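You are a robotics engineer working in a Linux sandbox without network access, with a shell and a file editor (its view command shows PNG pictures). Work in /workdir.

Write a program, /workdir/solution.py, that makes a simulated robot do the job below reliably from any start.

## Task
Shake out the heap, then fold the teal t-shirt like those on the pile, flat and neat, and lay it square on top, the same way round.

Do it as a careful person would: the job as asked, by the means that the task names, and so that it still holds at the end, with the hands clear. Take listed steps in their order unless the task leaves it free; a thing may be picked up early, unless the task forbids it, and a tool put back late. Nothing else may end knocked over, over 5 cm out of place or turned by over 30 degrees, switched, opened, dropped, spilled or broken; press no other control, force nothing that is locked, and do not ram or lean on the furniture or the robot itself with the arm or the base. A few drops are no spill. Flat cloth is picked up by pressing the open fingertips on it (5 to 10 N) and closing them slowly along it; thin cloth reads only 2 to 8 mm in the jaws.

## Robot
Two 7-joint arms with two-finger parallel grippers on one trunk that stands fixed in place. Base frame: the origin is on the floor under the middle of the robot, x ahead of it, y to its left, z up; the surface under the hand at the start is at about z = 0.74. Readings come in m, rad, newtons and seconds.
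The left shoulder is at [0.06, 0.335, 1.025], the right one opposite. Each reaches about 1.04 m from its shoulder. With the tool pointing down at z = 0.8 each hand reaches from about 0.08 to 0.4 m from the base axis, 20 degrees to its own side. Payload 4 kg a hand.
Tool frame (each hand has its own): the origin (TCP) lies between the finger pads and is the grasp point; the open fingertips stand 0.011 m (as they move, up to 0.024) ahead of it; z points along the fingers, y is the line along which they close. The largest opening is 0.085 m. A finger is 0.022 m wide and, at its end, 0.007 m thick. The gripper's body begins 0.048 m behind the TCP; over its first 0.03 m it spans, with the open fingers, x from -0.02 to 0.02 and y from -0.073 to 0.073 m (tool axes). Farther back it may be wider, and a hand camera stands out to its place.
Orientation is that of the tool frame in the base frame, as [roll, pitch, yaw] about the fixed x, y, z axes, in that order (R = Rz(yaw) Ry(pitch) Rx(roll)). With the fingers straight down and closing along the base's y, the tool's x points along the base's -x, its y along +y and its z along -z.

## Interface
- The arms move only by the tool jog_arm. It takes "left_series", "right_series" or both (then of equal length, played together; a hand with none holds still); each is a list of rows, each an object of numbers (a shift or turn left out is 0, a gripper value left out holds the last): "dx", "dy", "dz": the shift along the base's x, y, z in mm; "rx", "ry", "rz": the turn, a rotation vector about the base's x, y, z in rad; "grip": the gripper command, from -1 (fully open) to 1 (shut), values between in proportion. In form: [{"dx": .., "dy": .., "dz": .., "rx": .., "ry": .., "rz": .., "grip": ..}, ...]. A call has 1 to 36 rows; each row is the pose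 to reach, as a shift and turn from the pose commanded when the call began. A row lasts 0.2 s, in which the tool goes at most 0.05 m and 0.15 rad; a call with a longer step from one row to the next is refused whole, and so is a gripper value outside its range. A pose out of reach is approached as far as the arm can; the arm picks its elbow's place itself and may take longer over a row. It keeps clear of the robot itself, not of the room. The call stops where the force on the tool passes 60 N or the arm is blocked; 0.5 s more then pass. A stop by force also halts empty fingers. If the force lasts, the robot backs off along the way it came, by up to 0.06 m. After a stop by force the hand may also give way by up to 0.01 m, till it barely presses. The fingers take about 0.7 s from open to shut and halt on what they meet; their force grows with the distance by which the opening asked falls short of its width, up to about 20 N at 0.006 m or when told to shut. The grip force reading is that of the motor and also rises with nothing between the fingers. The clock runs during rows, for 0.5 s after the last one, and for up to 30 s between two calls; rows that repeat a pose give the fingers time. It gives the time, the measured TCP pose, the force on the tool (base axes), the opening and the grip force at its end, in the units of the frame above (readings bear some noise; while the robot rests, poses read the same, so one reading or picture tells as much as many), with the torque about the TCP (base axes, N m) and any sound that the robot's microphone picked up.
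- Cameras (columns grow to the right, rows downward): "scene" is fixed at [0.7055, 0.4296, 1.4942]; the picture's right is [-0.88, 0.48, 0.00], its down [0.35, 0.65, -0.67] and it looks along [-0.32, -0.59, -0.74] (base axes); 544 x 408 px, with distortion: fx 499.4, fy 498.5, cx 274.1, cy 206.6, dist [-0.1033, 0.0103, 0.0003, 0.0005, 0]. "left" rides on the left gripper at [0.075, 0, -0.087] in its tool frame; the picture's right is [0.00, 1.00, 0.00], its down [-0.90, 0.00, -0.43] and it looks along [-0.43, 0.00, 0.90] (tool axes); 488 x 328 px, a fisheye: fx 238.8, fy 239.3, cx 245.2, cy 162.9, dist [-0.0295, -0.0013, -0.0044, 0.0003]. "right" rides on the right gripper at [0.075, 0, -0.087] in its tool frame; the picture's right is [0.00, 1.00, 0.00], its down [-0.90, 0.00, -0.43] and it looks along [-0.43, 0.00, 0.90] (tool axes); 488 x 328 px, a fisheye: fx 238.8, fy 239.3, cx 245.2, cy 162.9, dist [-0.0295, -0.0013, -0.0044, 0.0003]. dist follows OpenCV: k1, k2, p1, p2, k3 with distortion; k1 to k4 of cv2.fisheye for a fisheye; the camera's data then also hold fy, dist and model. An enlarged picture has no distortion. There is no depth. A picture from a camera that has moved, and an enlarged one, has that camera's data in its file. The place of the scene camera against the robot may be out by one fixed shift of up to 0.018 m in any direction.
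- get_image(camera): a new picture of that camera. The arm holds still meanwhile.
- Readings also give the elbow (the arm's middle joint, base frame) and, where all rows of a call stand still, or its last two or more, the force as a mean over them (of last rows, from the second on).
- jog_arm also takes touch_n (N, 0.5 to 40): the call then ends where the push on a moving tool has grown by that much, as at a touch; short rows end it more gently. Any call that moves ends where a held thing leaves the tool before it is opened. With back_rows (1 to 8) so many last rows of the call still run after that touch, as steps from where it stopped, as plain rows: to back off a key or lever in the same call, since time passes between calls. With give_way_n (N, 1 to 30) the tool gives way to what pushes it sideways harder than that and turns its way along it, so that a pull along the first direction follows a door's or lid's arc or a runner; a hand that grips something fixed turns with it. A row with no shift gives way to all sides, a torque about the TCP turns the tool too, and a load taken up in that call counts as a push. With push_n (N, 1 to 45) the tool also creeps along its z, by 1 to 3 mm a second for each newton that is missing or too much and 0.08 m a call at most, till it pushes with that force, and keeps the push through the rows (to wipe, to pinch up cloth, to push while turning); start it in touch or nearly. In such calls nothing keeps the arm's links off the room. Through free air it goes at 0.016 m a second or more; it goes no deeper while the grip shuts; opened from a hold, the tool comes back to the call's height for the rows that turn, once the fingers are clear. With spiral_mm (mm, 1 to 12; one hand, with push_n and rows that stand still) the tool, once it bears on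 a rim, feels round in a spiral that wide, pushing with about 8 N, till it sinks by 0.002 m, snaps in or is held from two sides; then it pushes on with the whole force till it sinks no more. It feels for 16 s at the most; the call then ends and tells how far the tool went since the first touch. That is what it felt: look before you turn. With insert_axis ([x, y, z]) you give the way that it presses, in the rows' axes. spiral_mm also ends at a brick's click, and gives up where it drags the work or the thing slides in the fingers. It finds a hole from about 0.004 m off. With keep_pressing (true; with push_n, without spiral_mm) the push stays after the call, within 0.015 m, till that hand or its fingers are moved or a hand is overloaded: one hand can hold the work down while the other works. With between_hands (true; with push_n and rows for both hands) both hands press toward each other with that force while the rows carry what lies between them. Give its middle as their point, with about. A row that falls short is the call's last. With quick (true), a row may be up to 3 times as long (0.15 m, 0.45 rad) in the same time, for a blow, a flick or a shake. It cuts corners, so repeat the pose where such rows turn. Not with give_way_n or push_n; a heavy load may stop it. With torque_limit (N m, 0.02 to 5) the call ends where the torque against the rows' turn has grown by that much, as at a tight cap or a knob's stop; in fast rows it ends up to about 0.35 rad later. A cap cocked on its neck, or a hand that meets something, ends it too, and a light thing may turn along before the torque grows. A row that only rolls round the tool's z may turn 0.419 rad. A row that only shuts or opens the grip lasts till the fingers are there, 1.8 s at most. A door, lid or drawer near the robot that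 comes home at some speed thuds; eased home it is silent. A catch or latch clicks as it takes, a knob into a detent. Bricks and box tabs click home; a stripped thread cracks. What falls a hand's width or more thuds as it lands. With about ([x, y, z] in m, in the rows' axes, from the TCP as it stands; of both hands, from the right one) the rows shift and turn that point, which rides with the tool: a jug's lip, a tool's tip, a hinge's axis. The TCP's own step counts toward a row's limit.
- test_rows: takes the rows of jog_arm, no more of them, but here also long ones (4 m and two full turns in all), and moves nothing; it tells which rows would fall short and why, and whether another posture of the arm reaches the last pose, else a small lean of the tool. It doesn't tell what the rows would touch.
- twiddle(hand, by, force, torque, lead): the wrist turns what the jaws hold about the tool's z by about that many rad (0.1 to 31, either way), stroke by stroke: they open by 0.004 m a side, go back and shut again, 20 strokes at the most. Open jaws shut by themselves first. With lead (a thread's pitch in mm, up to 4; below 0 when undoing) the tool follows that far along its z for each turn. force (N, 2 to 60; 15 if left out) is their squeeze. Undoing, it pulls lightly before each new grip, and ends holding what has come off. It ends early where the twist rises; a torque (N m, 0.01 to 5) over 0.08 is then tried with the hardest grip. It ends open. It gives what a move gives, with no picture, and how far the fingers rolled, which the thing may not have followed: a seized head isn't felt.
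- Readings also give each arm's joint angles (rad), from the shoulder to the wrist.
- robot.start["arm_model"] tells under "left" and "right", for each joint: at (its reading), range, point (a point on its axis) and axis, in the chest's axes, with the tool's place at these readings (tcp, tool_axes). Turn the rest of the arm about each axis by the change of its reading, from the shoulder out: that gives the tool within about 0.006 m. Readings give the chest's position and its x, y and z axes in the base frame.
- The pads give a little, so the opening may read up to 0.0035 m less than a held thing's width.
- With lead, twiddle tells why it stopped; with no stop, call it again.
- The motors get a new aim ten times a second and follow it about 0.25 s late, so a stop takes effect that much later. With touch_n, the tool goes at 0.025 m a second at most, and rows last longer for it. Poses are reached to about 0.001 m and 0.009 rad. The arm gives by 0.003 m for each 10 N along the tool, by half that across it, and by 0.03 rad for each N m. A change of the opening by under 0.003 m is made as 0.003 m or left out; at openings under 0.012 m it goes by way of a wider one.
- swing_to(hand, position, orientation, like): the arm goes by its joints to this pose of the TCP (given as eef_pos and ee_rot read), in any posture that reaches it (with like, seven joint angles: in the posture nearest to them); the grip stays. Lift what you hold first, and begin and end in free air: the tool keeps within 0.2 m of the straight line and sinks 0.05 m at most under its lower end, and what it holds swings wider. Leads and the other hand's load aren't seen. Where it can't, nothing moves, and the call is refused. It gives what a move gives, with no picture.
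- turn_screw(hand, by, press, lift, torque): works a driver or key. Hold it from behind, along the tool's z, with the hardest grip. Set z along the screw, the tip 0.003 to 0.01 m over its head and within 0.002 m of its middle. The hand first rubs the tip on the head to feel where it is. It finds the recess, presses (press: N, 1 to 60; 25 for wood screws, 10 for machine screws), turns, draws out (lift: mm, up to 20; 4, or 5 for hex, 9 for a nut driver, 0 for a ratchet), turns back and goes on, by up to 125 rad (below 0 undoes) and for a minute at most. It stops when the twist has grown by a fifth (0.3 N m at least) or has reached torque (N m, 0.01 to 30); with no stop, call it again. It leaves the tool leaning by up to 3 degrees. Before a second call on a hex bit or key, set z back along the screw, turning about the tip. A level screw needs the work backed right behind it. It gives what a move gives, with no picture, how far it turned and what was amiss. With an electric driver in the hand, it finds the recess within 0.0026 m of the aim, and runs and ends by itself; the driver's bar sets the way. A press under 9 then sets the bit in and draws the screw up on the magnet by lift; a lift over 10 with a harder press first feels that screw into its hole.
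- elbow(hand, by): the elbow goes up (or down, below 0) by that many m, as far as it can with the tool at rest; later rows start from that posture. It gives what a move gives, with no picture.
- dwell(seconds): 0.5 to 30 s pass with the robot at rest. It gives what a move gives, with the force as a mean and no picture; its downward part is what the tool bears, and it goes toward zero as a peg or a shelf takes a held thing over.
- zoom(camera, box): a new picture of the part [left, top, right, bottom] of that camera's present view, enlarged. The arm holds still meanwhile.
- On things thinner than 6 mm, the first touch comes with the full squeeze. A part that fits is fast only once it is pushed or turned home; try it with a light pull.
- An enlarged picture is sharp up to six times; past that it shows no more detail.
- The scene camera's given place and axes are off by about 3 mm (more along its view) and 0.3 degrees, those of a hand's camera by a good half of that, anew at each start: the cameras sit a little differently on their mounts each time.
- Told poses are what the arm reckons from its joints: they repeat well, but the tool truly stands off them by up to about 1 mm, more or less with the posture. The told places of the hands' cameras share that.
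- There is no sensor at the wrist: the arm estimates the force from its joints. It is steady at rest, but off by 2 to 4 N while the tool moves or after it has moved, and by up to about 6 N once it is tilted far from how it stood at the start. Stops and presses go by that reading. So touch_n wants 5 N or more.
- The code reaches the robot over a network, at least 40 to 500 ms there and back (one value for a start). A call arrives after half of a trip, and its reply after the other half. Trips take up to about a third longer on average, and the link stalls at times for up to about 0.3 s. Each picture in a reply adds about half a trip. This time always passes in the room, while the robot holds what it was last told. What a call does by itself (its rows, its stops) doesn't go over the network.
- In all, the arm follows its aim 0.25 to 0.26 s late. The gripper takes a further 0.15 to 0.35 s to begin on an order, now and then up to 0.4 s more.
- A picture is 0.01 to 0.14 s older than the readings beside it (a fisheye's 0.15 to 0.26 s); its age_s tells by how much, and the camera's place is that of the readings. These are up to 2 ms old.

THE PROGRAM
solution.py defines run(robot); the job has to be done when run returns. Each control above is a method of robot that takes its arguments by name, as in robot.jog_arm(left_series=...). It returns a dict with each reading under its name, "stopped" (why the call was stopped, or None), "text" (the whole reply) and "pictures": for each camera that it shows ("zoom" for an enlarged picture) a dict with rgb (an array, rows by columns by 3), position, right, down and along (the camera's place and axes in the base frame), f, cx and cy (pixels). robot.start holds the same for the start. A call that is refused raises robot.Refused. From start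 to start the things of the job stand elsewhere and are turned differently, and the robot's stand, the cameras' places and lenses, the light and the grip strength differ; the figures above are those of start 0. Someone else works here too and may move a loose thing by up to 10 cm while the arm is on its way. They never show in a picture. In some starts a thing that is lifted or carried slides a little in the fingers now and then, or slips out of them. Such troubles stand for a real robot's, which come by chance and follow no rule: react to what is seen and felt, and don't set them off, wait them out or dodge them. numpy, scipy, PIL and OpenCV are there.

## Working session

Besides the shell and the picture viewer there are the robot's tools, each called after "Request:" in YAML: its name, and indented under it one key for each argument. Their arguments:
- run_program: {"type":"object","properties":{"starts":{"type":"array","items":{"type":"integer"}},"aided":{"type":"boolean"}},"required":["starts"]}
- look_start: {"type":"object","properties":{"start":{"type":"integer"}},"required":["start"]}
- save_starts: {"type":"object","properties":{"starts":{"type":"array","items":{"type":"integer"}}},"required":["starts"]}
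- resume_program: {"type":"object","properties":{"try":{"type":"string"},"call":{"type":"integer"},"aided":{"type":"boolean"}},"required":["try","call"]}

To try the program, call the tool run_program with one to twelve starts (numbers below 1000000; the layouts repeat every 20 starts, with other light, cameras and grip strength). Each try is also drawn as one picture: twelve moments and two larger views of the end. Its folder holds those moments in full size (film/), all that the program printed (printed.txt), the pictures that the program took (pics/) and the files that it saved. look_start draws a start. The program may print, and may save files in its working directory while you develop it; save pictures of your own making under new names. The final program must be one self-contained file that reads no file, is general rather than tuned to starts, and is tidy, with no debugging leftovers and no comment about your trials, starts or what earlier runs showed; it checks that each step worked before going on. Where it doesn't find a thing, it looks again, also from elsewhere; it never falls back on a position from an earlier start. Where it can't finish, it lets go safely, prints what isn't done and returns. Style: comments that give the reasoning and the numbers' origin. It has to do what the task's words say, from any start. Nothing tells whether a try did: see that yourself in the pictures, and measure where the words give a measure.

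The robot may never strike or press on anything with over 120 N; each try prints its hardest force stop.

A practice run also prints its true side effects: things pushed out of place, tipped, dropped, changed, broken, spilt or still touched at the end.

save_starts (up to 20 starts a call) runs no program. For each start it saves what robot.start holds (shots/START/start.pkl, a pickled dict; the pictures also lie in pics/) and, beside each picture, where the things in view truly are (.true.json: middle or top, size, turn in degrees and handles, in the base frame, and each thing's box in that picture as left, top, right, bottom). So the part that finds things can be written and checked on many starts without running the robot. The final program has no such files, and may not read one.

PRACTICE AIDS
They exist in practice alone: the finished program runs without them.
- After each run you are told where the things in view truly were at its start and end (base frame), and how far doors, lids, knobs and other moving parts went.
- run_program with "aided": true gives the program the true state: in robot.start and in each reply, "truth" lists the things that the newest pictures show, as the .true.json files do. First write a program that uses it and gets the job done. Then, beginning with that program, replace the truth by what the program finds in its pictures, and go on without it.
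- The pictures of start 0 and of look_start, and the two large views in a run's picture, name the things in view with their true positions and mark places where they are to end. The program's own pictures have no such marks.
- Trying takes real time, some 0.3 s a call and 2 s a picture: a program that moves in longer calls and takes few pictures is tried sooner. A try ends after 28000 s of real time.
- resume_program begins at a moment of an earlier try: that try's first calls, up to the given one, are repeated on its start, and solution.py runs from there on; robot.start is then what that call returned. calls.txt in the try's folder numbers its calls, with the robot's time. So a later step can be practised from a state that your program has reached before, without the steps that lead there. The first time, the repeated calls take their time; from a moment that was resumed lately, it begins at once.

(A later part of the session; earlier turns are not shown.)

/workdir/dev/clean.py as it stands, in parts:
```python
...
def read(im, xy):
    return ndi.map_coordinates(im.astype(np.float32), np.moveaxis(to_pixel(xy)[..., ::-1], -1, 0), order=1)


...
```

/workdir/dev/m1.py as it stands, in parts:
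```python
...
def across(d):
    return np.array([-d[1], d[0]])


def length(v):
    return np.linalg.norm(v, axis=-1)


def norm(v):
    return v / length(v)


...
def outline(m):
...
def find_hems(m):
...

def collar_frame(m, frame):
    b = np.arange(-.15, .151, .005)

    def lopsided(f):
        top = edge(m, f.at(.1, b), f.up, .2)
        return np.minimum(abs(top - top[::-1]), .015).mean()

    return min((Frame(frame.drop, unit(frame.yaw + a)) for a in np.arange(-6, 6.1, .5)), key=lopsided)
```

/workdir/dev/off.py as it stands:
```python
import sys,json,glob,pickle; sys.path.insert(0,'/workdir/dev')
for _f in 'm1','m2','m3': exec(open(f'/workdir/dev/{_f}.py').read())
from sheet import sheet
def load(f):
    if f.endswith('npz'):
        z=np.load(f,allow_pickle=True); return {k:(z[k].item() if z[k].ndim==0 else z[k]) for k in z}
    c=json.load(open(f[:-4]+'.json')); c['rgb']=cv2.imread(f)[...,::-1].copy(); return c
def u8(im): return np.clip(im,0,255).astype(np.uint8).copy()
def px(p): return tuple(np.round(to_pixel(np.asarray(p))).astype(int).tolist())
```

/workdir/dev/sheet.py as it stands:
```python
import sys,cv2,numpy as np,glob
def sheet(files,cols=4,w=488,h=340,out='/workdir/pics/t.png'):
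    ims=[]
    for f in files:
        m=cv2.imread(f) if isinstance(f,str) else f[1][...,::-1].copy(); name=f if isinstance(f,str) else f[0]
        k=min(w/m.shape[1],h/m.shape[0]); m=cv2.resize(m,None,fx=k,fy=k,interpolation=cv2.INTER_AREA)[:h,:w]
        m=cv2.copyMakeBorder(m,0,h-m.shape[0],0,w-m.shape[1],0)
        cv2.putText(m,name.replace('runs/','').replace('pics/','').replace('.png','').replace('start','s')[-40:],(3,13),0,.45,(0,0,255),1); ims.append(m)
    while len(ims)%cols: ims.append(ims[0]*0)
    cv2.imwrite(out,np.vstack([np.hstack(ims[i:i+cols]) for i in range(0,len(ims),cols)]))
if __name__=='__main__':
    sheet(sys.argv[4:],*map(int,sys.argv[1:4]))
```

Request:
run_program:
  starts: [0,1,2,3,4,7,8,10,11,12,17,18]
  aided: true

```text
start 0: the program ran to its end; ended at 343 s after 82 calls; force stops 0; side effects: tee is still touched; picture: runs/015_start0/film.png
truly, at the start (base frame, m): teal t-shirt middle [0.494, -0.145, 0.793], its own corners (two of the hem, then the upper outer ends) [[0.574, -0.175, 0.742], [0.546, -0.16, 0.742], [0.591, -0.064, 0.751], [0.571, -0.097, 0.748]], the middle of its top edge [0.465, -0.153, 0.836], 11% lying open
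truly, at the end (base frame, m): teal t-shirt middle [0.366, -0.007, 0.755], its own corners (two of the hem, then the upper outer ends) [[0.538, -0.223, 0.742], [0.332, -0.344, 0.753], [0.443, 0.067, 0.741], [0.419, 0.202, 0.708]], the middle of its top edge [0.287, 0.199, 0.759], 38% lying open; folded t-shirt middle [0.469, -0.601, 0.749], turned -87.0 degrees; folded t-shirt middle [0.457, -0.609, 0.769], turned -86.0 degrees
variant 0 {'HEM_INSET': 0.012}
time limit
shake_out@7 779 lay_from_tips@29 698 lay_from_tips@41 696 lay_from_tips@53 695 shake_out@65 774 calls 82 real 3250

start 1: the program ran to its end; ended at 296 s after 72 calls; force stops 0; side effects: tee is still touched; picture: runs/015_start1/film.png
truly, at the start (base frame, m): teal t-shirt middle [0.506, -0.135, 0.793], its own corners (two of the hem, then the upper outer ends) [[0.426, -0.105, 0.742], [0.454, -0.119, 0.742], [0.409, -0.216, 0.751], [0.429, -0.183, 0.748]], the middle of its top edge [0.535, -0.127, 0.836], 11% lying open
truly, at the end (base frame, m): teal t-shirt middle [0.37, -0.009, 0.753], its own corners (two of the hem, then the upper outer ends) [[0.291, -0.307, 0.755], [0.53, -0.166, 0.743], [0.384, 0.107, 0.75], [0.561, -0.004, 0.741]], the middle of its top edge [0.369, 0.233, 0.726], 39% lying open; folded t-shirt middle [0.457, -0.63, 0.749], turned -82.0 degrees; folded t-shirt middle [0.446, -0.641, 0.769], turned -80.0 degrees
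variant 1 {'HEM_INSET': 0.018}
time limit
shake_out@7 710 lay_from_tips@28 623 lay_from_tips@40 779 lay_from_tips@53 561 lay_from_tips@65 703 calls 72 real 2940

start 2: the program ran to its end; ended at 336 s after 84 calls; force stops 0; side effects: tee is still touched; picture: runs/015_start2/film.png
truly, at the start (base frame, m): teal t-shirt middle [0.498, -0.122, 0.78], its own corners (two of the hem, then the upper outer ends) [[0.372, -0.118, 0.742], [0.519, -0.111, 0.741], [0.4, -0.244, 0.741], [0.42, -0.058, 0.741]], the middle of its top edge [0.633, -0.152, 0.743], 13% lying open
truly, at the end (base frame, m): teal t-shirt middle [0.387, -0.093, 0.755], its own corners (two of the hem, then the upper outer ends) [[0.306, 0.187, 0.747], [0.532, 0.094, 0.746], [0.289, -0.302, 0.772], [0.543, -0.129, 0.763]], the middle of its top edge [0.34, -0.298, 0.742], 36% lying open; folded t-shirt middle [0.436, -0.557, 0.769], turned -90.0 degrees; folded t-shirt middle [0.451, -0.555, 0.749], turned -92.0 degrees
variant 2 {'HEM_INSET': 0.008}
time limit
shake_out@7 706 lay_from_tips@28 591 lay_from_hem@40 372 lay_from_hem@52 374 lay_from_tips@64 776 lay_from_tips@77 714 calls 84 real 3064

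start 3: the program ran to its end; ended at 303 s after 72 calls; force stops 0; side effects: tee is still touched; picture: runs/015_start3/film.png
truly, at the start (base frame, m): teal t-shirt middle [0.494, -0.145, 0.793], its own corners (two of the hem, then the upper outer ends) [[0.574, -0.175, 0.742], [0.546, -0.161, 0.742], [0.591, -0.064, 0.751], [0.571, -0.097, 0.748]], the middle of its top edge [0.465, -0.153, 0.836], 11% lying open
truly, at the end (base frame, m): teal t-shirt middle [0.496, 0.014, 0.747], its own corners (two of the hem, then the upper outer ends) [[0.663, -0.321, 0.742], [0.285, -0.264, 0.744], [0.36, 0.211, 0.732], [0.797, 0.026, 0.743]], the middle of its top edge [0.533, 0.2, 0.686], 72% lying open; folded t-shirt middle [0.471, -0.547, 0.749], turned -76.0 degrees; folded t-shirt middle [0.461, -0.552, 0.769], turned -75.0 degrees
variant 3 {'HEM_INSET': 0.012}
time limit
shake_out@7 778 lay_from_tips@29 685 lay_from_tips@41 677 lay_from_tips@53 641 lay_from_hem@65 463 calls 72 real 2926

start 4: the program ran to its end; ended at 304 s after 72 calls; force stops 0; side effects: tee is still touched; picture: runs/015_start4/film.png
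truly, at the start (base frame, m): teal t-shirt middle [0.498, -0.122, 0.78], its own corners (two of the hem, then the upper outer ends) [[0.372, -0.118, 0.742], [0.519, -0.111, 0.741], [0.4, -0.244, 0.741], [0.42, -0.058, 0.741]], the middle of its top edge [0.633, -0.152, 0.743], 13% lying open
truly, at the end (base frame, m): teal t-shirt middle [0.384, -0.092, 0.752], its own corners (two of the hem, then the upper outer ends) [[0.705, 0.089, 0.748], [0.609, -0.375, 0.742], [0.287, -0.316, 0.755], [0.272, 0.177, 0.76]], the middle of its top edge [0.383, -0.078, 0.753], 58% lying open; folded t-shirt middle [0.447, -0.547, 0.769], turned -92.0 degrees; folded t-shirt middle [0.462, -0.547, 0.749], turned -93.0 degrees
variant 4 {'HEM_INSET': 0.018}
time limit
shake_out@7 773 lay_from_tips@29 582 lay_from_tips@41 557 lay_from_tips@53 628 lay_from_tips@65 694 calls 72 real 2901

start 7: the program ran to its end; ended at 255 s after 58 calls; force stops 0; side effects: tee is still touched; picture: runs/015_start7/film.png
truly, at the start (base frame, m): teal t-shirt middle [0.506, -0.135, 0.793], its own corners (two of the hem, then the upper outer ends) [[0.426, -0.105, 0.742], [0.454, -0.119, 0.742], [0.409, -0.216, 0.751], [0.429, -0.183, 0.748]], the middle of its top edge [0.535, -0.127, 0.836], 11% lying open
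truly, at the end (base frame, m): teal t-shirt middle [0.421, -0.043, 0.749], its own corners (two of the hem, then the upper outer ends) [[0.271, -0.296, 0.752], [0.58, -0.135, 0.756], [0.276, 0.153, 0.761], [0.68, -0.17, 0.744]], the middle of its top edge [0.523, 0.176, 0.742], 45% lying open; folded t-shirt middle [0.457, -0.501, 0.769], turned -91.0 degrees; folded t-shirt middle [0.472, -0.5, 0.749], turned -92.0 degrees
variant 7 {'HEM_INSET': 0.012}
time limit
shake_out@7 775 lay_from_tips@29 564 shake_out@41 776 calls 58 real 2773

start 8: the program ran to its end; ended at 343 s after 70 calls; force stops 0; side effects: tee is still touched; picture: runs/015_start8/film.png
truly, at the start (base frame, m): teal t-shirt middle [0.494, -0.145, 0.793], its own corners (two of the hem, then the upper outer ends) [[0.574, -0.175, 0.742], [0.546, -0.161, 0.742], [0.591, -0.064, 0.751], [0.571, -0.097, 0.748]], the middle of its top edge [0.465, -0.153, 0.836], 11% lying open
truly, at the end (base frame, m): teal t-shirt middle [0.377, -0.11, 0.752], its own corners (two of the hem, then the upper outer ends) [[0.281, 0.157, 0.766], [0.611, 0.028, 0.742], [0.317, -0.389, 0.787], [0.561, -0.064, 0.741]], the middle of its top edge [0.353, -0.372, 0.742], 38% lying open; folded t-shirt middle [0.471, -0.508, 0.749], turned -75.0 degrees; folded t-shirt middle [0.461, -0.512, 0.769], turned -73.0 degrees
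variant 8 {'HEM_INSET': 0.008}
not done: the shirt slipped out of the fingers
time limit
shake_out@7 778 lay_from_tips@29 707 lay_from_hem@41 recover@45 shake_out@53 776 calls 70 real 3229

start 10: the program ran to its end; ended at 325 s after 84 calls; force stops 0; side effects: tee is still touched; picture: runs/015_start10/film.png
truly, at the start (base frame, m): teal t-shirt middle [0.498, -0.122, 0.78], its own corners (two of the hem, then the upper outer ends) [[0.372, -0.118, 0.742], [0.519, -0.111, 0.741], [0.4, -0.244, 0.741], [0.42, -0.058, 0.741]], the middle of its top edge [0.633, -0.152, 0.743], 13% lying open
truly, at the end (base frame, m): teal t-shirt middle [0.577, -0.071, 0.747], its own corners (two of the hem, then the upper outer ends) [[0.254, 0.161, 0.752], [0.309, -0.254, 0.784], [0.705, -0.342, 0.751], [0.718, 0.178, 0.741]], the middle of its top edge [0.86, -0.09, 0.742], 79% lying open; folded t-shirt middle [0.466, -0.643, 0.749], turned -97.0 degrees; folded t-shirt middle [0.452, -0.637, 0.769], turned -96.0 degrees
variant 10 {'HEM_INSET': 0.012, 'CENTRE_PULL': False}
time limit
shake_out@7 777 lay_from_tips@29 638 lay_from_hem@41 362 lay_from_hem@53 372 lay_from_hem@65 406 lay_from_hem@77 436 calls 84 real 2942

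start 11: the program ran to its end; ended at 244 s after 57 calls; force stops 0; side effects: tee is still touched; picture: runs/015_start11/film.png
truly, at the start (base frame, m): teal t-shirt middle [0.506, -0.135, 0.793], its own corners (two of the hem, then the upper outer ends) [[0.426, -0.105, 0.742], [0.454, -0.119, 0.742], [0.409, -0.216, 0.751], [0.429, -0.183, 0.748]], the middle of its top edge [0.535, -0.127, 0.836], 11% lying open
truly, at the end (base frame, m): teal t-shirt middle [0.407, -0.059, 0.746], its own corners (two of the hem, then the upper outer ends) [[0.299, -0.3, 0.758], [0.533, -0.169, 0.746], [0.289, 0.173, 0.76], [0.684, -0.198, 0.745]], the middle of its top edge [0.559, 0.155, 0.742], 52% lying open; folded t-shirt middle [0.453, -0.653, 0.749], turned -89.0 degrees; folded t-shirt middle [0.44, -0.658, 0.769], turned -88.0 degrees
variant 11 {'HEM_INSET': 0.012}
time limit
shake_out@7 681 lay_from_tips@28 540 shake_out@40 776 calls 57 real 2759

start 12: the program ran to its end; ended at 352 s after 84 calls; force stops 0; side effects: tee is still touched; picture: runs/015_start12/film.png
truly, at the start (base frame, m): teal t-shirt middle [0.494, -0.145, 0.793], its own corners (two of the hem, then the upper outer ends) [[0.574, -0.175, 0.742], [0.546, -0.161, 0.742], [0.591, -0.064, 0.751], [0.571, -0.097, 0.748]], the middle of its top edge [0.465, -0.153, 0.836], 11% lying open
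truly, at the end (base frame, m): teal t-shirt middle [0.522, -0.086, 0.749], its own corners (two of the hem, then the upper outer ends) [[0.721, 0.047, 0.741], [0.579, -0.332, 0.749], [0.552, -0.344, 0.742], [0.592, 0.15, 0.741]], the middle of its top edge [0.694, -0.082, 0.748], 47% lying open; folded t-shirt middle [0.471, -0.658, 0.749], turned -103.0 degrees; folded t-shirt middle [0.459, -0.658, 0.769], turned -102.0 degrees
variant 12 {'HEM_INSET': 0.018}
time limit
shake_out@7 777 lay_from_tips@29 655 lay_from_hem@41 412 lay_from_hem@53 413 change_hands@58 394 halve@77 fold_right@84 calls 84 real 3001

start 17: the program ran to its end; ended at 288 s after 65 calls; force stops 0; side effects: tee is still touched; picture: runs/015_start17/film.png
truly, at the start (base frame, m): teal t-shirt middle [0.498, -0.122, 0.78], its own corners (two of the hem, then the upper outer ends) [[0.372, -0.118, 0.742], [0.519, -0.111, 0.741], [0.4, -0.244, 0.741], [0.42, -0.058, 0.741]], the middle of its top edge [0.633, -0.152, 0.743], 13% lying open
truly, at the end (base frame, m): teal t-shirt middle [0.409, -0.075, 0.748], its own corners (two of the hem, then the upper outer ends) [[0.244, 0.203, 0.721], [0.533, 0.18, 0.751], [0.675, -0.273, 0.741], [0.449, -0.137, 0.745]], the middle of its top edge [0.321, -0.363, 0.743], 57% lying open; folded t-shirt middle [0.472, -0.62, 0.749], turned -82.0 degrees; folded t-shirt middle [0.461, -0.63, 0.769], turned -80.0 degrees
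variant 17 {'HEM_INSET': 0.012, 'CENTRE_PULL': False}
time limit
shake_out@7 683 lay_from_tips@34 616 lay_from_tips@46 744 lay_from_tips@58 533 calls 65 real 2998

start 18: the program ran to its end; ended at 349 s after 79 calls; force stops 0; side effects: tee is still touched; picture: runs/015_start18/film.png
truly, at the start (base frame, m): teal t-shirt middle [0.502, -0.158, 0.781], its own corners (two of the hem, then the upper outer ends) [[0.628, -0.161, 0.742], [0.481, -0.169, 0.741], [0.6, -0.036, 0.741], [0.581, -0.221, 0.741]], the middle of its top edge [0.367, -0.128, 0.743], 13% lying open
truly, at the end (base frame, m): teal t-shirt middle [0.382, -0.117, 0.755], its own corners (two of the hem, then the upper outer ends) [[0.255, 0.179, 0.776], [0.578, 0.013, 0.755], [0.256, -0.308, 0.762], [0.518, -0.189, 0.741]], the middle of its top edge [0.397, -0.337, 0.741], 34% lying open; folded t-shirt middle [0.464, -0.633, 0.749], turned -81.0 degrees; folded t-shirt middle [0.454, -0.642, 0.769], turned -80.0 degrees
variant 18 {'HEM_INSET': 0.008}
time limit
shake_out@7 779 shake_out@29 632 lay_from_tips@50 574 shake_out@62 779 calls 79 real 3438
```

```bash
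cd /workdir; cat > dev/looks.py <<'E'
import glob,cv2,numpy as np,sys,json,os
run=sys.argv[1]; starts=sys.argv[2].split(','); first=int(sys.argv[3]) if len(sys.argv)>3 else 0; n=int(sys.argv[4]) if len(sys.argv)>4 else 9; w=1500//n
rows=[]
for s in starts:
    ims=[]
    for f in sorted(glob.glob(f'runs/{run}_start{s}/look*.png'))[first:first+n]:
        im=cv2.imread(f); t=f.replace('look','truth').replace('png','json')
        ts=[x for x in sorted(glob.glob(f'runs/{run}_start{s}/truth*.json')) if x<=t]
        if ts:
            T=json.load(open(ts[-1]))
            for p,c in zip(T['own_corners']+[T['neck']],[(0,255,255),(0,255,255),(255,0,0),(255,0,0),(255,255,255)]): cv2.drawMarker(im,(int((.36-p[1])/.002),int((1.1-p[0])/.002)),c,cv2.MARKER_TILTED_CROSS,12,3)
        im=cv2.resize(im[70:470,40:440],(w,w),interpolation=cv2.INTER_AREA); cv2.putText(im,f'{s}/{f[-7:-4]}',(2,12),0,.4,(0,0,255)); ims.append(im)
    while len(ims)<n: ims.append(np.zeros((w,w,3),np.uint8))
    rows.append(np.hstack(ims))
cv2.imwrite('pics/t.png',np.vstack(rows))
E
python3 dev/looks.py 015 0,1,2,3,4,10 1 8
```

```text
(no output)
```

View /workdir/pics/t.png

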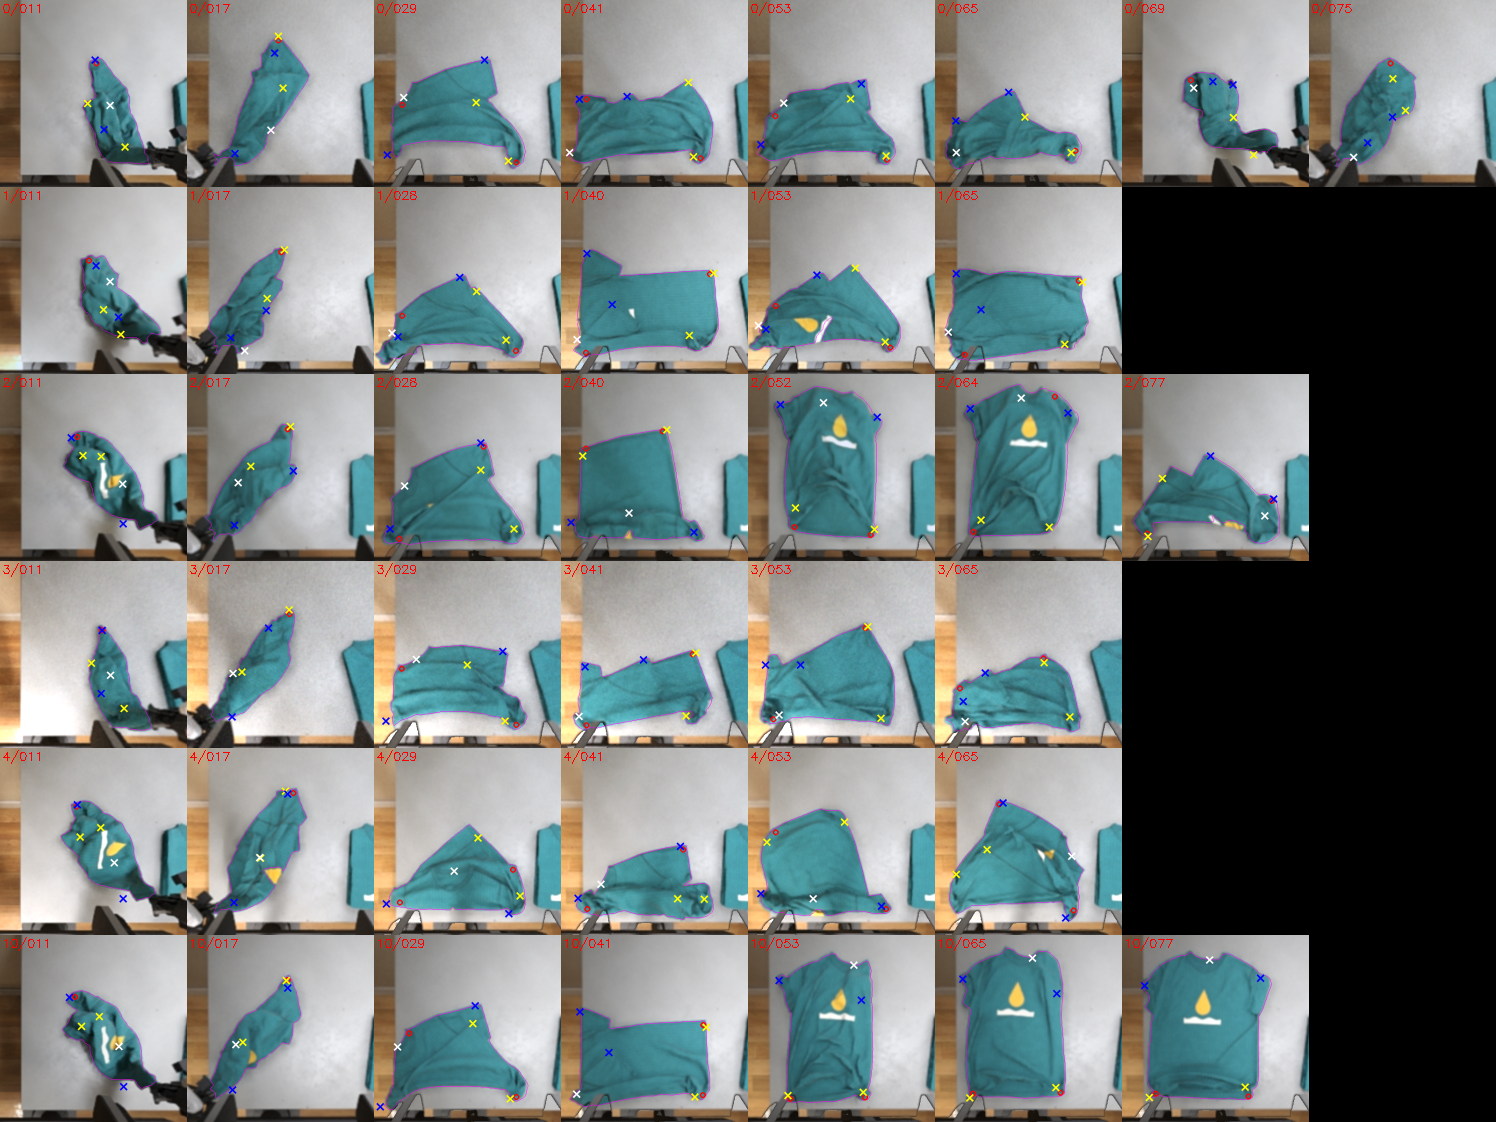

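```bash
cd /workdir; python3 dev/looks.py 015 7,8,11,12,17,18 1 9; sed -n 1,62p runs/015_start12/log.txt | cut -c1-150
```

```text
variant 12 {'HEM_INSET': 0.018}
1 jog_a clear<look t=1/1 l[429,166,1069] w85.2 F-0 q-0.0,2.6 r[413,-204,1124] w85.2 F0 q-0.5,2.5 
2 swing swing<look t=12/11 l[340,140,1370] w85.2 F1 q-0.4,-0.9 r[413,-204,1124] w85.2 F-1 q-0.5,2.5 
3 swing swing<look t=22/20 l[340,140,1370] w85.2 F1 q-0.4,-0.9 r[340,-180,1371] w85.2 F0 q-0.7,-0.9 
6 swing swing<look_down t=28/27 l[340,140,1370] w85.2 F1 q-0.4,-0.9 r[404,-652,1221] w85.2 F-0 q-1.7,0.5 
   TRUE [[574,-175],[546,-161],[591,-64],[571,-97],[465,-153]] 0.11
== shake_out
8 swing swing<pinch t=35/36 l[340,140,1370] w85.2 F1 q-0.4,-0.9 r[582,-231,922] w85.2 F-0 q-0.3,-1.3 
9 jog_a pinch<_pinch t=44/120 l[340,140,1370] w85.2 F0 q-0.4,-0.9 r[581,-231,766] w6.0 F2 q-0.2,-1.5 
10 jog_a streak<shake_out t=54/294 l[339,140,1370] w85.2 F-0 q-0.4,-0.9 r[327,-240,952] w5.6 F1 q-1.1,-0.7 
   TRUE [[341,-198],[527,-102],[687,-128],[366,-168],[472,-207]] 0.22
12 swing swing<pinch t=58/358 l[690,-148,922] w85.2 F1 q0.6,-1.0 r[327,-240,952] w5.6 F1 q-1.1,-0.7 
13 jog_a pinch<_pinch t=71/504 l[692,-148,769] w3.6 F3 q0.6,-1.0 r[327,-240,952] w5.6 F1 q-1.1,-0.7 
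14 jog_a shake_out<f t=74/542 l[692,-147,769] w3.6 F3 q0.6,-1.0 r[327,-241,1072] w85.2 F-1 q-1.5,-0.4 
15 swing swing<streak t=78/607 l[692,-147,769] w3.6 F3 q0.6,-1.0 r[340,-180,1370] w85.2 F0 q-0.7,-0.9 
16 jog_a streak<shake_out t=86/746 l[298,82,952] w3.6 F-0 q-0.2,-0.3 r[340,-180,1370] w85.2 F-1 q-0.7,-0.9 
   TRUE [[771,-140],[482,-64],[292,90],[739,-93],[446,67]] 0.27
18 swing swing<pinch t=91/799 l[298,82,952] w3.6 F-1 q-0.2,-0.3 r[765,-158,922] w85.2 F-0 q0.2,-0.9 
19 jog_a pinch<_pinch t=95/844 l[298,82,952] w3.6 F-1 q-0.2,-0.3 r[768,-159,767] w4.8 F-0 q0.1,-0.9 
20 jog_a hang<spread t=100/914 l[779,143,1454] w3.6 F0 q-0.2,-0.2 r[778,-273,1454] w4.3 F-1 q-0.7,0.1 
21 jog_a stretch<_stretch t=107/1027 l[779,322,1454] w3.6 F-1 q-0.7,0.2 r[778,-452,1453] w4.8 F-2 q-0.9,0.4 
22 jog_a stretch<_stretch t=108/1038 l[779,332,1454] w4.0 F-0 q-0.8,0.3 r[778,-461,1456] w4.8 F-1 q-0.8,0.4 
  span 0.777
23 jog_a lay<spread t=115/1123 l[336,239,893] w3.6 F1 q-0.6,-0.5 r[336,-369,892] w4.3 F-3 q-1.3,0.0 
24 jog_a lay<spread t=118/1164 l[280,165,782] w30.0 F-0 q0.2,-1.2 r[283,-294,782] w30.4 F-0 q-0.3,-0.7 
25 jog_a clear<look t=121/1189 l[280,165,902] w85.2 F-0 q-0.3,-0.7 r[284,-294,901] w85.2 F-1 q-0.7,-0.3 
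26 swing swing<look t=125/1195 l[340,140,1370] w85.2 F1 q-0.4,-0.9 r[284,-294,901] w85.2 F-1 q-0.7,-0.3 
27 swing swing<look t=129/1200 l[340,140,1370] w85.2 F0 q-0.4,-0.9 r[340,-180,1371] w85.2 F-1 q-0.7,-0.9 
   TRUE [[267,-288],[509,-165],[243,199],[613,-268],[501,90]] 0.43
== lay_from_tips
30 swing swing<pinch t=134/1212 l[268,184,922] w85.2 F1 q-0.5,-1.0 r[340,-180,1371] w85.2 F-0 q-0.7,-0.9 
31 swing swing<pinch t=138/1219 l[268,184,922] w85.2 F1 q-0.5,-1.0 r[605,-280,922] w85.2 F-1 q-0.3,-1.4 
32 jog_a pinch<_pinch t=148/1338 l[269,191,766] w8.9 F6 q-0.0,-1.5 r[604,-279,766] w3.2 F1 q-0.2,-1.5 
33 jog_a hang<lay_from_tips t=152/1406 l[778,137,1454] w7.9 F-0 q-0.3,-0.4 r[778,-273,1453] w3.2 F-2 q-0.7,-0.1 
34 jog_a stretch<_stretch t=158/1500 l[777,267,1453] w8.4 F0 q-0.7,-0.1 r[779,-404,1453] w3.6 F-0 q-0.8,0.2 ["stopped in row 29 (right hand): the forc
  span 0.655
35 jog_a lay<lay_from_tips t=166/1628 l[338,238,894] w7.9 F-0 q-0.8,-0.8 r[337,-369,894] w3.2 F-1 q-1.4,-0.2 
36 jog_a lay<lay_from_tips t=169/1696 l[280,165,782] w30.0 F-0 q0.1,-1.4 r[283,-294,781] w30.0 F1 q-0.4,-0.8 
37 jog_a clear<look t=171/1722 l[280,165,902] w85.2 F-0 q-0.4,-1.0 r[283,-294,902] w85.2 F-3 q-0.8,-0.4 
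38 swing swing<look t=176/1726 l[340,140,1370] w85.2 F1 q-0.4,-0.9 r[283,-294,902] w85.2 F-2 q-0.8,-0.4 
39 swing swing<look t=180/1730 l[340,140,1370] w85.2 F2 q-0.4,-0.9 r[340,-180,1370] w85.2 F-4 q-0.7,-0.9 
   TRUE [[717,-213],[633,189],[249,181],[277,-298],[387,-38]] 0.57
== lay_from_hem
42 swing swing<pinch t=185/1739 l[635,174,922] w85.2 F1 q-0.0,-0.8 r[340,-180,1370] w85.2 F-2 q-0.7,-0.9 
43 swing swing<pinch t=189/1744 l[635,174,922] w85.2 F0 q-0.0,-0.8 r[703,-200,921] w85.2 F-0 q0.0,-0.2 
44 jog_a pinch<_pinch t=194/1798 l[635,172,767] w2.4 F5 q-0.0,-0.8 r[701,-200,766] w3.6 F2 q-0.0,-0.3 
45 jog_a hang<lay_from_hem t=198/1845 l[777,134,1451] w2.4 F-0 q-0.3,-0.3 r[779,-262,1453] w3.6 F0 q-0.6,0.1 
46 jog_a stretch<_stretch t=200/1863 l[777,151,1451] w2.4 F1 q-0.3,-0.2 r[778,-277,1453] w3.6 F-2 q-0.7,0.1 ["stopped in row 6 (right hand): the force
  span 0.412
47 jog_a lay<lay_from_hem t=207/1942 l[337,139,893] w2.4 F1 q-0.1,-0.9 r[338,-270,892] w3.6 F-0 q-0.8,-0.2 
48 jog_a lay<lay_from_hem t=210/1982 l[280,136,782] w30.4 F-0 q0.2,-1.2 r[281,-265,782] w30.4 F-1 q-0.2,-0.8 
49 jog_a clear<look t=212/1988 l[280,136,902] w85.2 F0 q-0.1,-0.9 r[282,-265,902] w85.2 F0 q-0.6,-0.3 
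50 swing swing<look t=216/1997 l[340,140,1370] w85.2 F0 q-0.4,-0.9 r[282,-265,902] w85.2 F0 q-0.6,-0.3 
51 swing swing<look t=220/2003 l[340,140,1370] w85.2 F-0 q-0.4,-0.9 r[340,-180,1370] w85.2 F-2 q-0.7,-0.9 
   TRUE [[287,-266],[339,89],[800,157],[765,-263],[894,-100]] 0.73
== lay_from_hem
54 swing swing<pinch t=226/2015 l[292,88,921] w85.2 F1 q-0.1,-1.2 r[340,-180,1370] w85.2 F0 q-0.7,-0.9 
55 swing swing<pinch t=230/2020 l[292,88,922] w85.2 F1 q-0.1,-1.2 r[275,-270,923] w85.2 F1 q-0.9,-0.9 
56 jog_a pinch<_pinch t=239/2129 l[292,87,768] w6.5 F9 q0.2,-1.6 r[276,-268,769] w7.2 F11 q-0.4,-1.3 
57 jog_a hang<lay_from_hem t=243/2177 l[778,121,1450] w2.4 F-0 q-0.3,-0.4 r[778,-252,1451] w4.0 F-1 q-0.6,-0.2 
58 jog_a stretch<_stretch t=245/2201 l[777,149,1450] w2.4 F-0 q-0.4,-0.4 r[777,-279,1452] w4.0 F-0 q-0.7,-0.1 ["stopped in row 8 (right hand): the for
  span 0.413
```

View /workdir/pics/t.png

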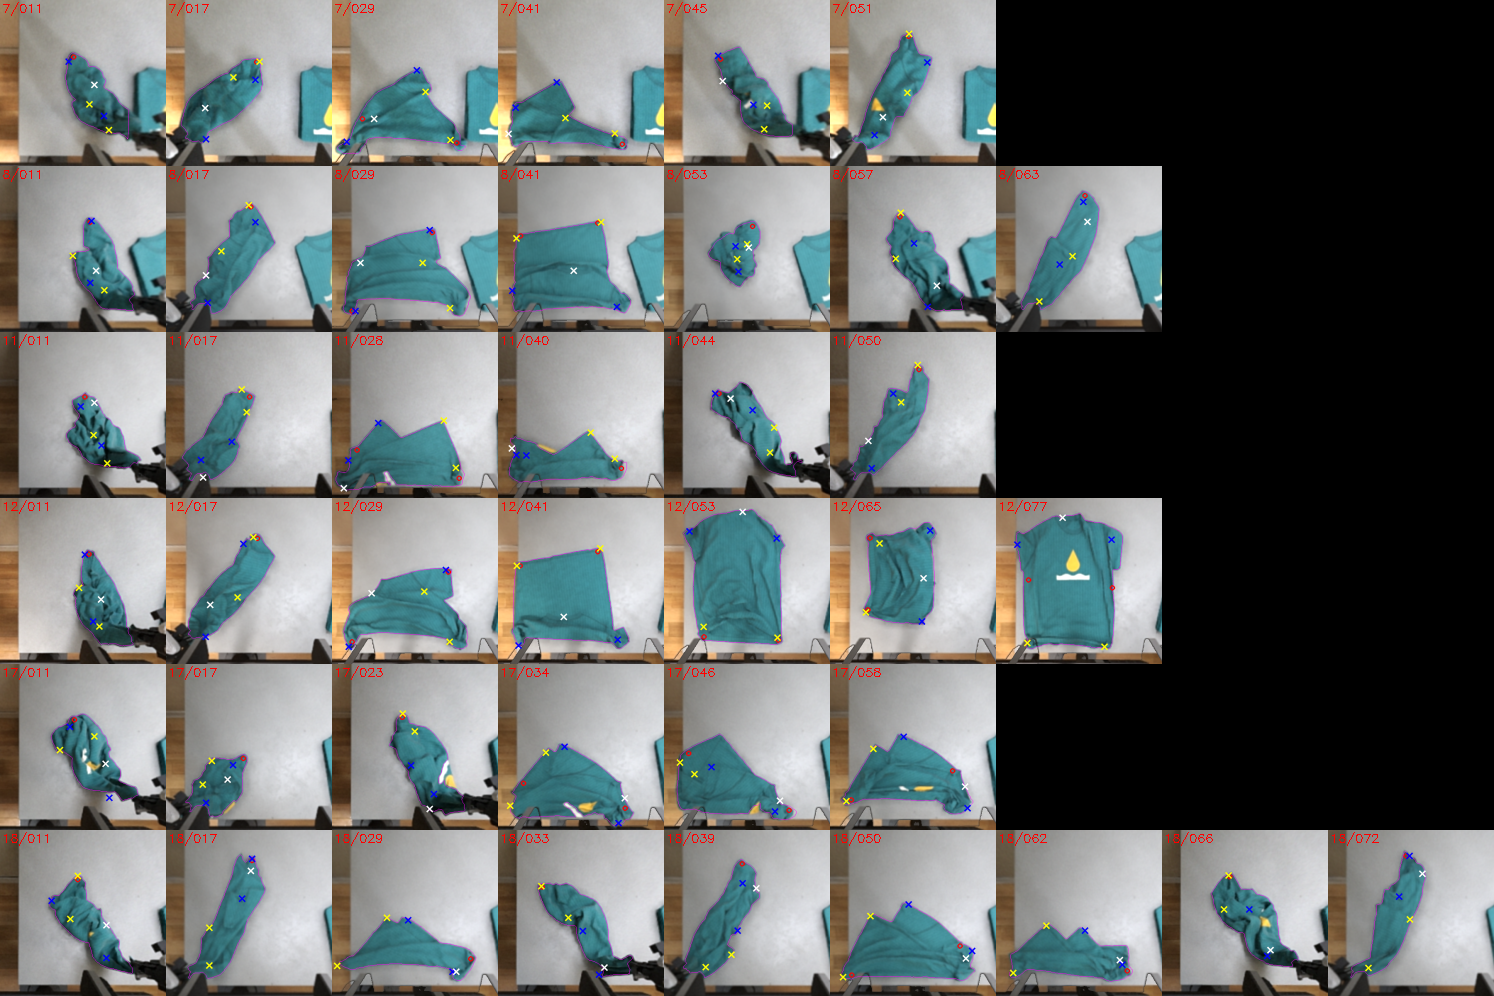

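```bash
cd /workdir; python3 - <<'E'
exec(open('/workdir/dev/off.py').read())
ims=[]
for s,n in (12,41),(12,53),(12,77),(2,40),(2,52),(10,53),(10,65),(10,77):
    im=cv2.imread(f'runs/015_start{s}/look{n:03d}.png')[60:460,50:420,::-1]; ims.append((f'{s}/{n}',np.clip(im*1.3,0,255).astype(np.uint8)))
sheet(ims,4,370,400)
E
grep -v "swing" runs/015_start12/log.txt | sed -n '47,90p' | cut -c1-140; grep -A12 "lay_from_hem" runs/015_start8/log.txt | cut -c1-260 | head -12; grep -A12 "lay_from_hem" runs/015_start2/log.txt | cut -c1-160 | head -9
```

```text
61 jog_a clear<look t=256/2339 l[770,99,901] w85.2 F-0 q0.0,0.4 r[362,90,902] w85.2 F-0 q-1.8,-1.1 
   TRUE [[409,107],[742,41],[803,-203],[365,-162],[574,-171]] 0.39
68 jog_a pinch<_pinch t=289/2492 l[423,97,767] w7.6 F5 q0.1,0.2 r[768,87,767] w2.9 F-0 q0.3,0.5 
69 jog_a hang<change_hands t=294/2554 l[779,119,1452] w3.6 F-0 q-0.2,-0.2 r[780,-247,1455] w2.9 F-2 q-0.4,0.3 
70 jog_a stretch<_stretch t=296/2577 l[776,141,1453] w3.6 F-0 q-0.3,-0.2 r[778,-269,1455] w2.9 F-2 q-0.5,0.3 ["stopped in row 8 (left hand):
  span 0.394
71 jog_a lay<lay_from_hem t=302/2661 l[340,130,893] w3.6 F-0 q0.0,-0.9 r[339,-261,893] w2.9 F-1 q-0.6,-0.2 
72 jog_a lay<lay_from_hem t=306/2699 l[279,129,781] w30.4 F0 q0.3,-1.2 r[281,-257,782] w30.0 F-0 q-0.1,-0.7 
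73 jog_a clear<look t=308/2718 l[278,129,902] w85.2 F-1 q-0.1,-0.8 r[281,-256,902] w85.2 F-2 q-0.4,-0.2 
   TRUE [[262,128],[243,-242],[759,-277],[735,177],[866,-41]] 0.77
   flat 240 191 393 429 [199,201] [281,231]
== halve
   halve -398 -103
80 jog_a pinch<_pinch t=333/2791 l[565,123,766] w2.4 F5 q0.0,0.7 r[527,-280,766] w0.8 F4 q-0.3,0.7 
81 jog_a pinch<_pinch t=336/2822 l[566,124,766] w24.8 F3 q0.0,0.7 r[526,-280,766] w25.2 F2 q-0.3,0.7 
82 jog_a pinch<_pinch t=342/2889 l[566,122,766] w3.6 F9 q0.0,0.7 r[528,-280,766] w4.0 F9 q-0.3,0.7 
83 jog_a halve<f t=346/2938 l[798,54,1126] w3.6 F-0 q0.2,1.1 r[720,-350,1131] w3.6 F-3 q-0.2,1.2 
84 jog_a halve<f t=352/3001 l[427,133,777] w24.4 F0 q-0.0,0.7 r[340,-265,778] w24.8 F-2 q-0.4,0.5 
== fold_right
time limit
shake_out@7 777 lay_from_tips@29 655 lay_from_hem@41 412 lay_from_hem@53 413 change_hands@58 394 halve@77 fold_right@84 calls 84 real 3001
== lay_from_hem
42 swing swing<pinch t=210/1918 l[624,171,921] w85.1 F1 q-0.0,-0.8 r[340,-180,1370] w85.1 F-0 q-0.8,-0.9 
43 swing swing<pinch t=215/1924 l[625,172,922] w85.1 F-0 q-0.0,-0.8 r[687,-199,922] w85.1 F1 q-0.0,-0.3 
44 jog_a pinch<_pinch t=219/1966 l[625,171,767] w2.1 F4 q-0.0,-0.9 r[686,-200,767] w2.3 F4 q-0.0,-0.4 
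45 jog_a hang<lay_from_hem t=222/2023 l[778,131,1453] w0.7 F-1 q-0.2,-0.3 r[777,-262,1453] w2.1 F0 q-0.6,0.1 
== recover
46 jog_a recover<f t=224/2043 l[778,131,1452] w85.1 F-0 q-0.2,-0.3 r[778,-262,1452] w2.1 F0 q-0.6,0.1 
47 swing swing<recover t=230/2094 l[339,140,1371] w85.1 F0 q-0.4,-0.9 r[778,-262,1452] w2.1 F-0 q-0.6,0.1 
48 jog_a recover<f t=233/2146 l[340,140,1371] w85.1 F-1 q-0.4,-0.9 r[496,-66,902] w2.1 F0 q0.0,-0.7 
49 jog_a recover<f t=235/2168 l[340,140,1371] w40.5 F-2 q-0.4,-0.9 r[497,-66,902] w40.0 F1 q0.0,-0.7 
50 jog_a clear<look t=237/2176 l[340,140,1371] w85.1 F0 q-0.3,-0.9 r[496,-66,902] w85.1 F0 q0.0,-0.7 
51 swing swing<look t=242/2182 l[340,140,1371] w85.1 F0 q-0.3,-0.9 r[340,-180,1371] w85.1 F1 q-0.7,-0.9 
== lay_from_hem
41 swing swing<pinch t=166/1599 l[642,174,922] w85.2 F2 q-0.0,-0.8 r[340,-180,1370] w85.2 F1 q-0.7,-0.9 
42 swing swing<pinch t=170/1603 l[642,174,922] w85.2 F1 q-0.0,-0.8 r[716,-154,922] w85.2 F0 q0.1,-0.2 
43 jog_a pinch<_pinch t=179/1698 l[642,174,767] w1.6 F5 q-0.0,-0.9 r[716,-153,766] w2.4 F4 q0.1,-0.3 
44 jog_a hang<lay_from_hem t=182/1743 l[778,110,1453] w1.6 F-1 q-0.2,-0.3 r[779,-241,1454] w2.4 F1 q-0.5,0.1 
45 jog_a stretch<_stretch t=184/1761 l[777,130,1453] w1.6 F-1 q-0.3,-0.3 r[779,-259,1452] w2.4 F-0 q-0.6,0.1 ["stopped in row 7 (left hand): the force on the to
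  span 0.372
46 jog_a lay<lay_from_hem t=191/1831 l[339,119,893] w1.6 F2 q-0.0,-1.0 r[337,-249,895] w2.4 F1 q-0.7,-0.3 
47 jog_a lay<lay_from_hem t=194/1862 l[279,118,781] w30.0 F1 q0.3,-1.3 r[280,-247,781] w30.0 F1 q-0.1,-0.8 
```

View /workdir/pics/t.png

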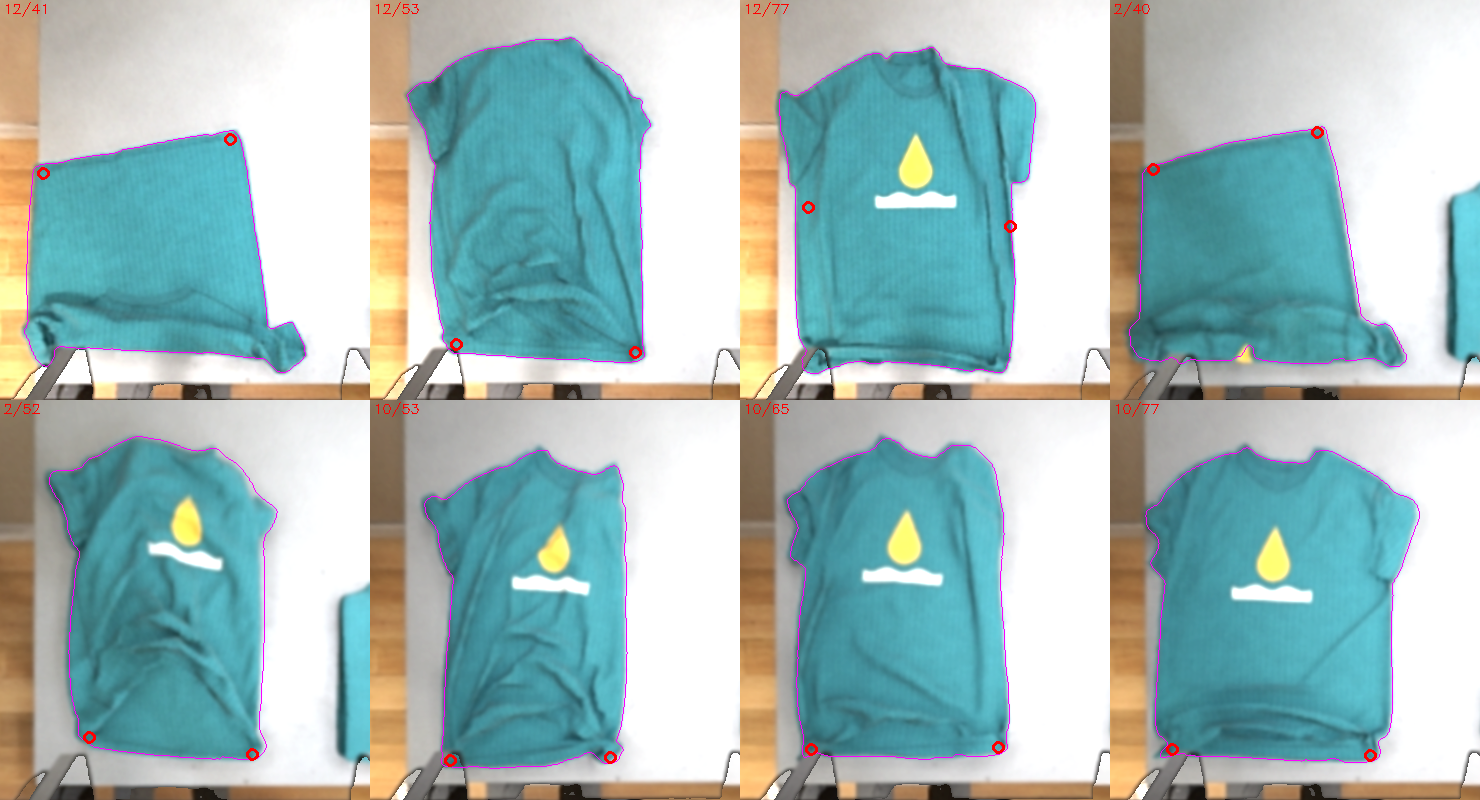

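```bash
cd /workdir; python3 - <<'E'
p='/workdir/dev/m1.py'; s=open(p).read()
s=s.replace('''def collar_frame(m, frame):''','''def next_tips(c, ends):
    stops = [np.argmin(length(c - end)) for end in ends]
    peak = np.argmax(c[:, 0])
    ways = [c[(peak + np.arange((stops[0] - peak) % len(c) + 1)) % len(c)], c[(stops[1] + np.arange((peak - stops[1]) % len(c) + 1)) % len(c)]]
    cost = []
    for way in ways:
        hull = cv2.convexHull(way.astype(np.float32))[:, 0]
        inward = (way - way[0]) @ across(norm(way[-1] - way[0] + 1e-9))
        lid = np.r_[way, way[:1] + across(norm(way[-1] - way[0] + 1e-9)), way[-1:] + across(norm(way[-1] - way[0] + 1e-9))]
        hull = cv2.convexHull(lid.astype(np.float32))
        notch = max(cv2.pointPolygonTest(hull, tuple(map(float, p)), True) for p in way if p[0] > way[:, 0].min() + .04 or p is way[0]) if np.ptp(way[:, 0]) > .05 else 1
        cost.append((length(way[-1] - way[0]), notch))
    return cost, peak, stops


def collar_frame(m, frame):''')
open('/tmp/w/m1x.py','w').write(s)
E
cat > dev/p2.py <<'E'
exec(open('/workdir/dev/off.py').read())
def notch(way):
    inward=across(norm(way[-1]-way[0]))
    hull=cv2.convexHull(np.r_[way,way[[0,-1]]+inward].astype(np.float32))
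    return max(cv2.pointPolygonTest(hull,p.tolist(),True) for p in way)
ims=[]
for s in (0,1,2,3,4,7,8,10,11,12,17,18):
    log=open(f'runs/015_start{s}/log.txt').read().split('\n')
    for f in sorted(glob.glob(f'runs/015_start{s}/mask*.npz')):
        n=int(f[-7:-4]); prev=[l for l in log if l.split(' ')[0].isdigit() and n-7<=int(l.split(' ')[0])<n and ' lay<' in l]
        if not prev: continue
        import re
        ends=[np.array(eval(x))[:2]/1e3 for x in re.findall(r'[lr](\[[-0-9,]+\])',prev[-1])]
        m=np.load(f)['m']; c=outline(m); im=cv2.imread(f.replace('mask','look').replace('npz','png'))[...,::-1].copy()
        T=json.load(open([x for x in sorted(glob.glob(f'runs/015_start{s}/truth*.json')) if int(x[-8:-5])<=n][-1]))
        for p,col in zip(T['own_corners']+[T['neck']],[(255,255,0)]*2+[(0,0,255)]*2+[(255,255,255)]): cv2.drawMarker(im,px(p[:2]),col,cv2.MARKER_TILTED_CROSS,12,3)
        hems=[h for h in find_hems(m)]
        for sc,a,b in hems: cv2.line(im,px(a),px(b),(255,128,0),3)
        if c[:,0].max()>.83: continue
        N=len(c); peak=np.argmax(c[:,0]); st=[np.argmax(c@[-.6,sg]-9*(length(c-e)>.14)) for e,sg in zip(ends,(1,-1))]
        ways=[c[(peak+np.arange((st[0]-peak)%N+1))%N],c[(st[1]+np.arange((peak-st[1])%N+1))%N]]
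        ways=[w[w[:,0]>e[0]+.09] for w,e in zip(ways,ends)]
        nt=[notch(w) for w in ways]; d=[length(c[peak]-c[k]) for k in st]
        k=int(np.argmin([d[i]+8*nt[i] for i in (0,1)]))
        cv2.line(im,px(c[peak]),px(c[st[k]]),(255,0,0),3)
        ims.append(('%d/%d %.0f %.0f'%(s,n,nt[0]*1e3,nt[1]*1e3),im[110:470,40:440]))
sheet(ims,8,190,171)
E
python3 dev/p2.py
```

```text
(no output)
```

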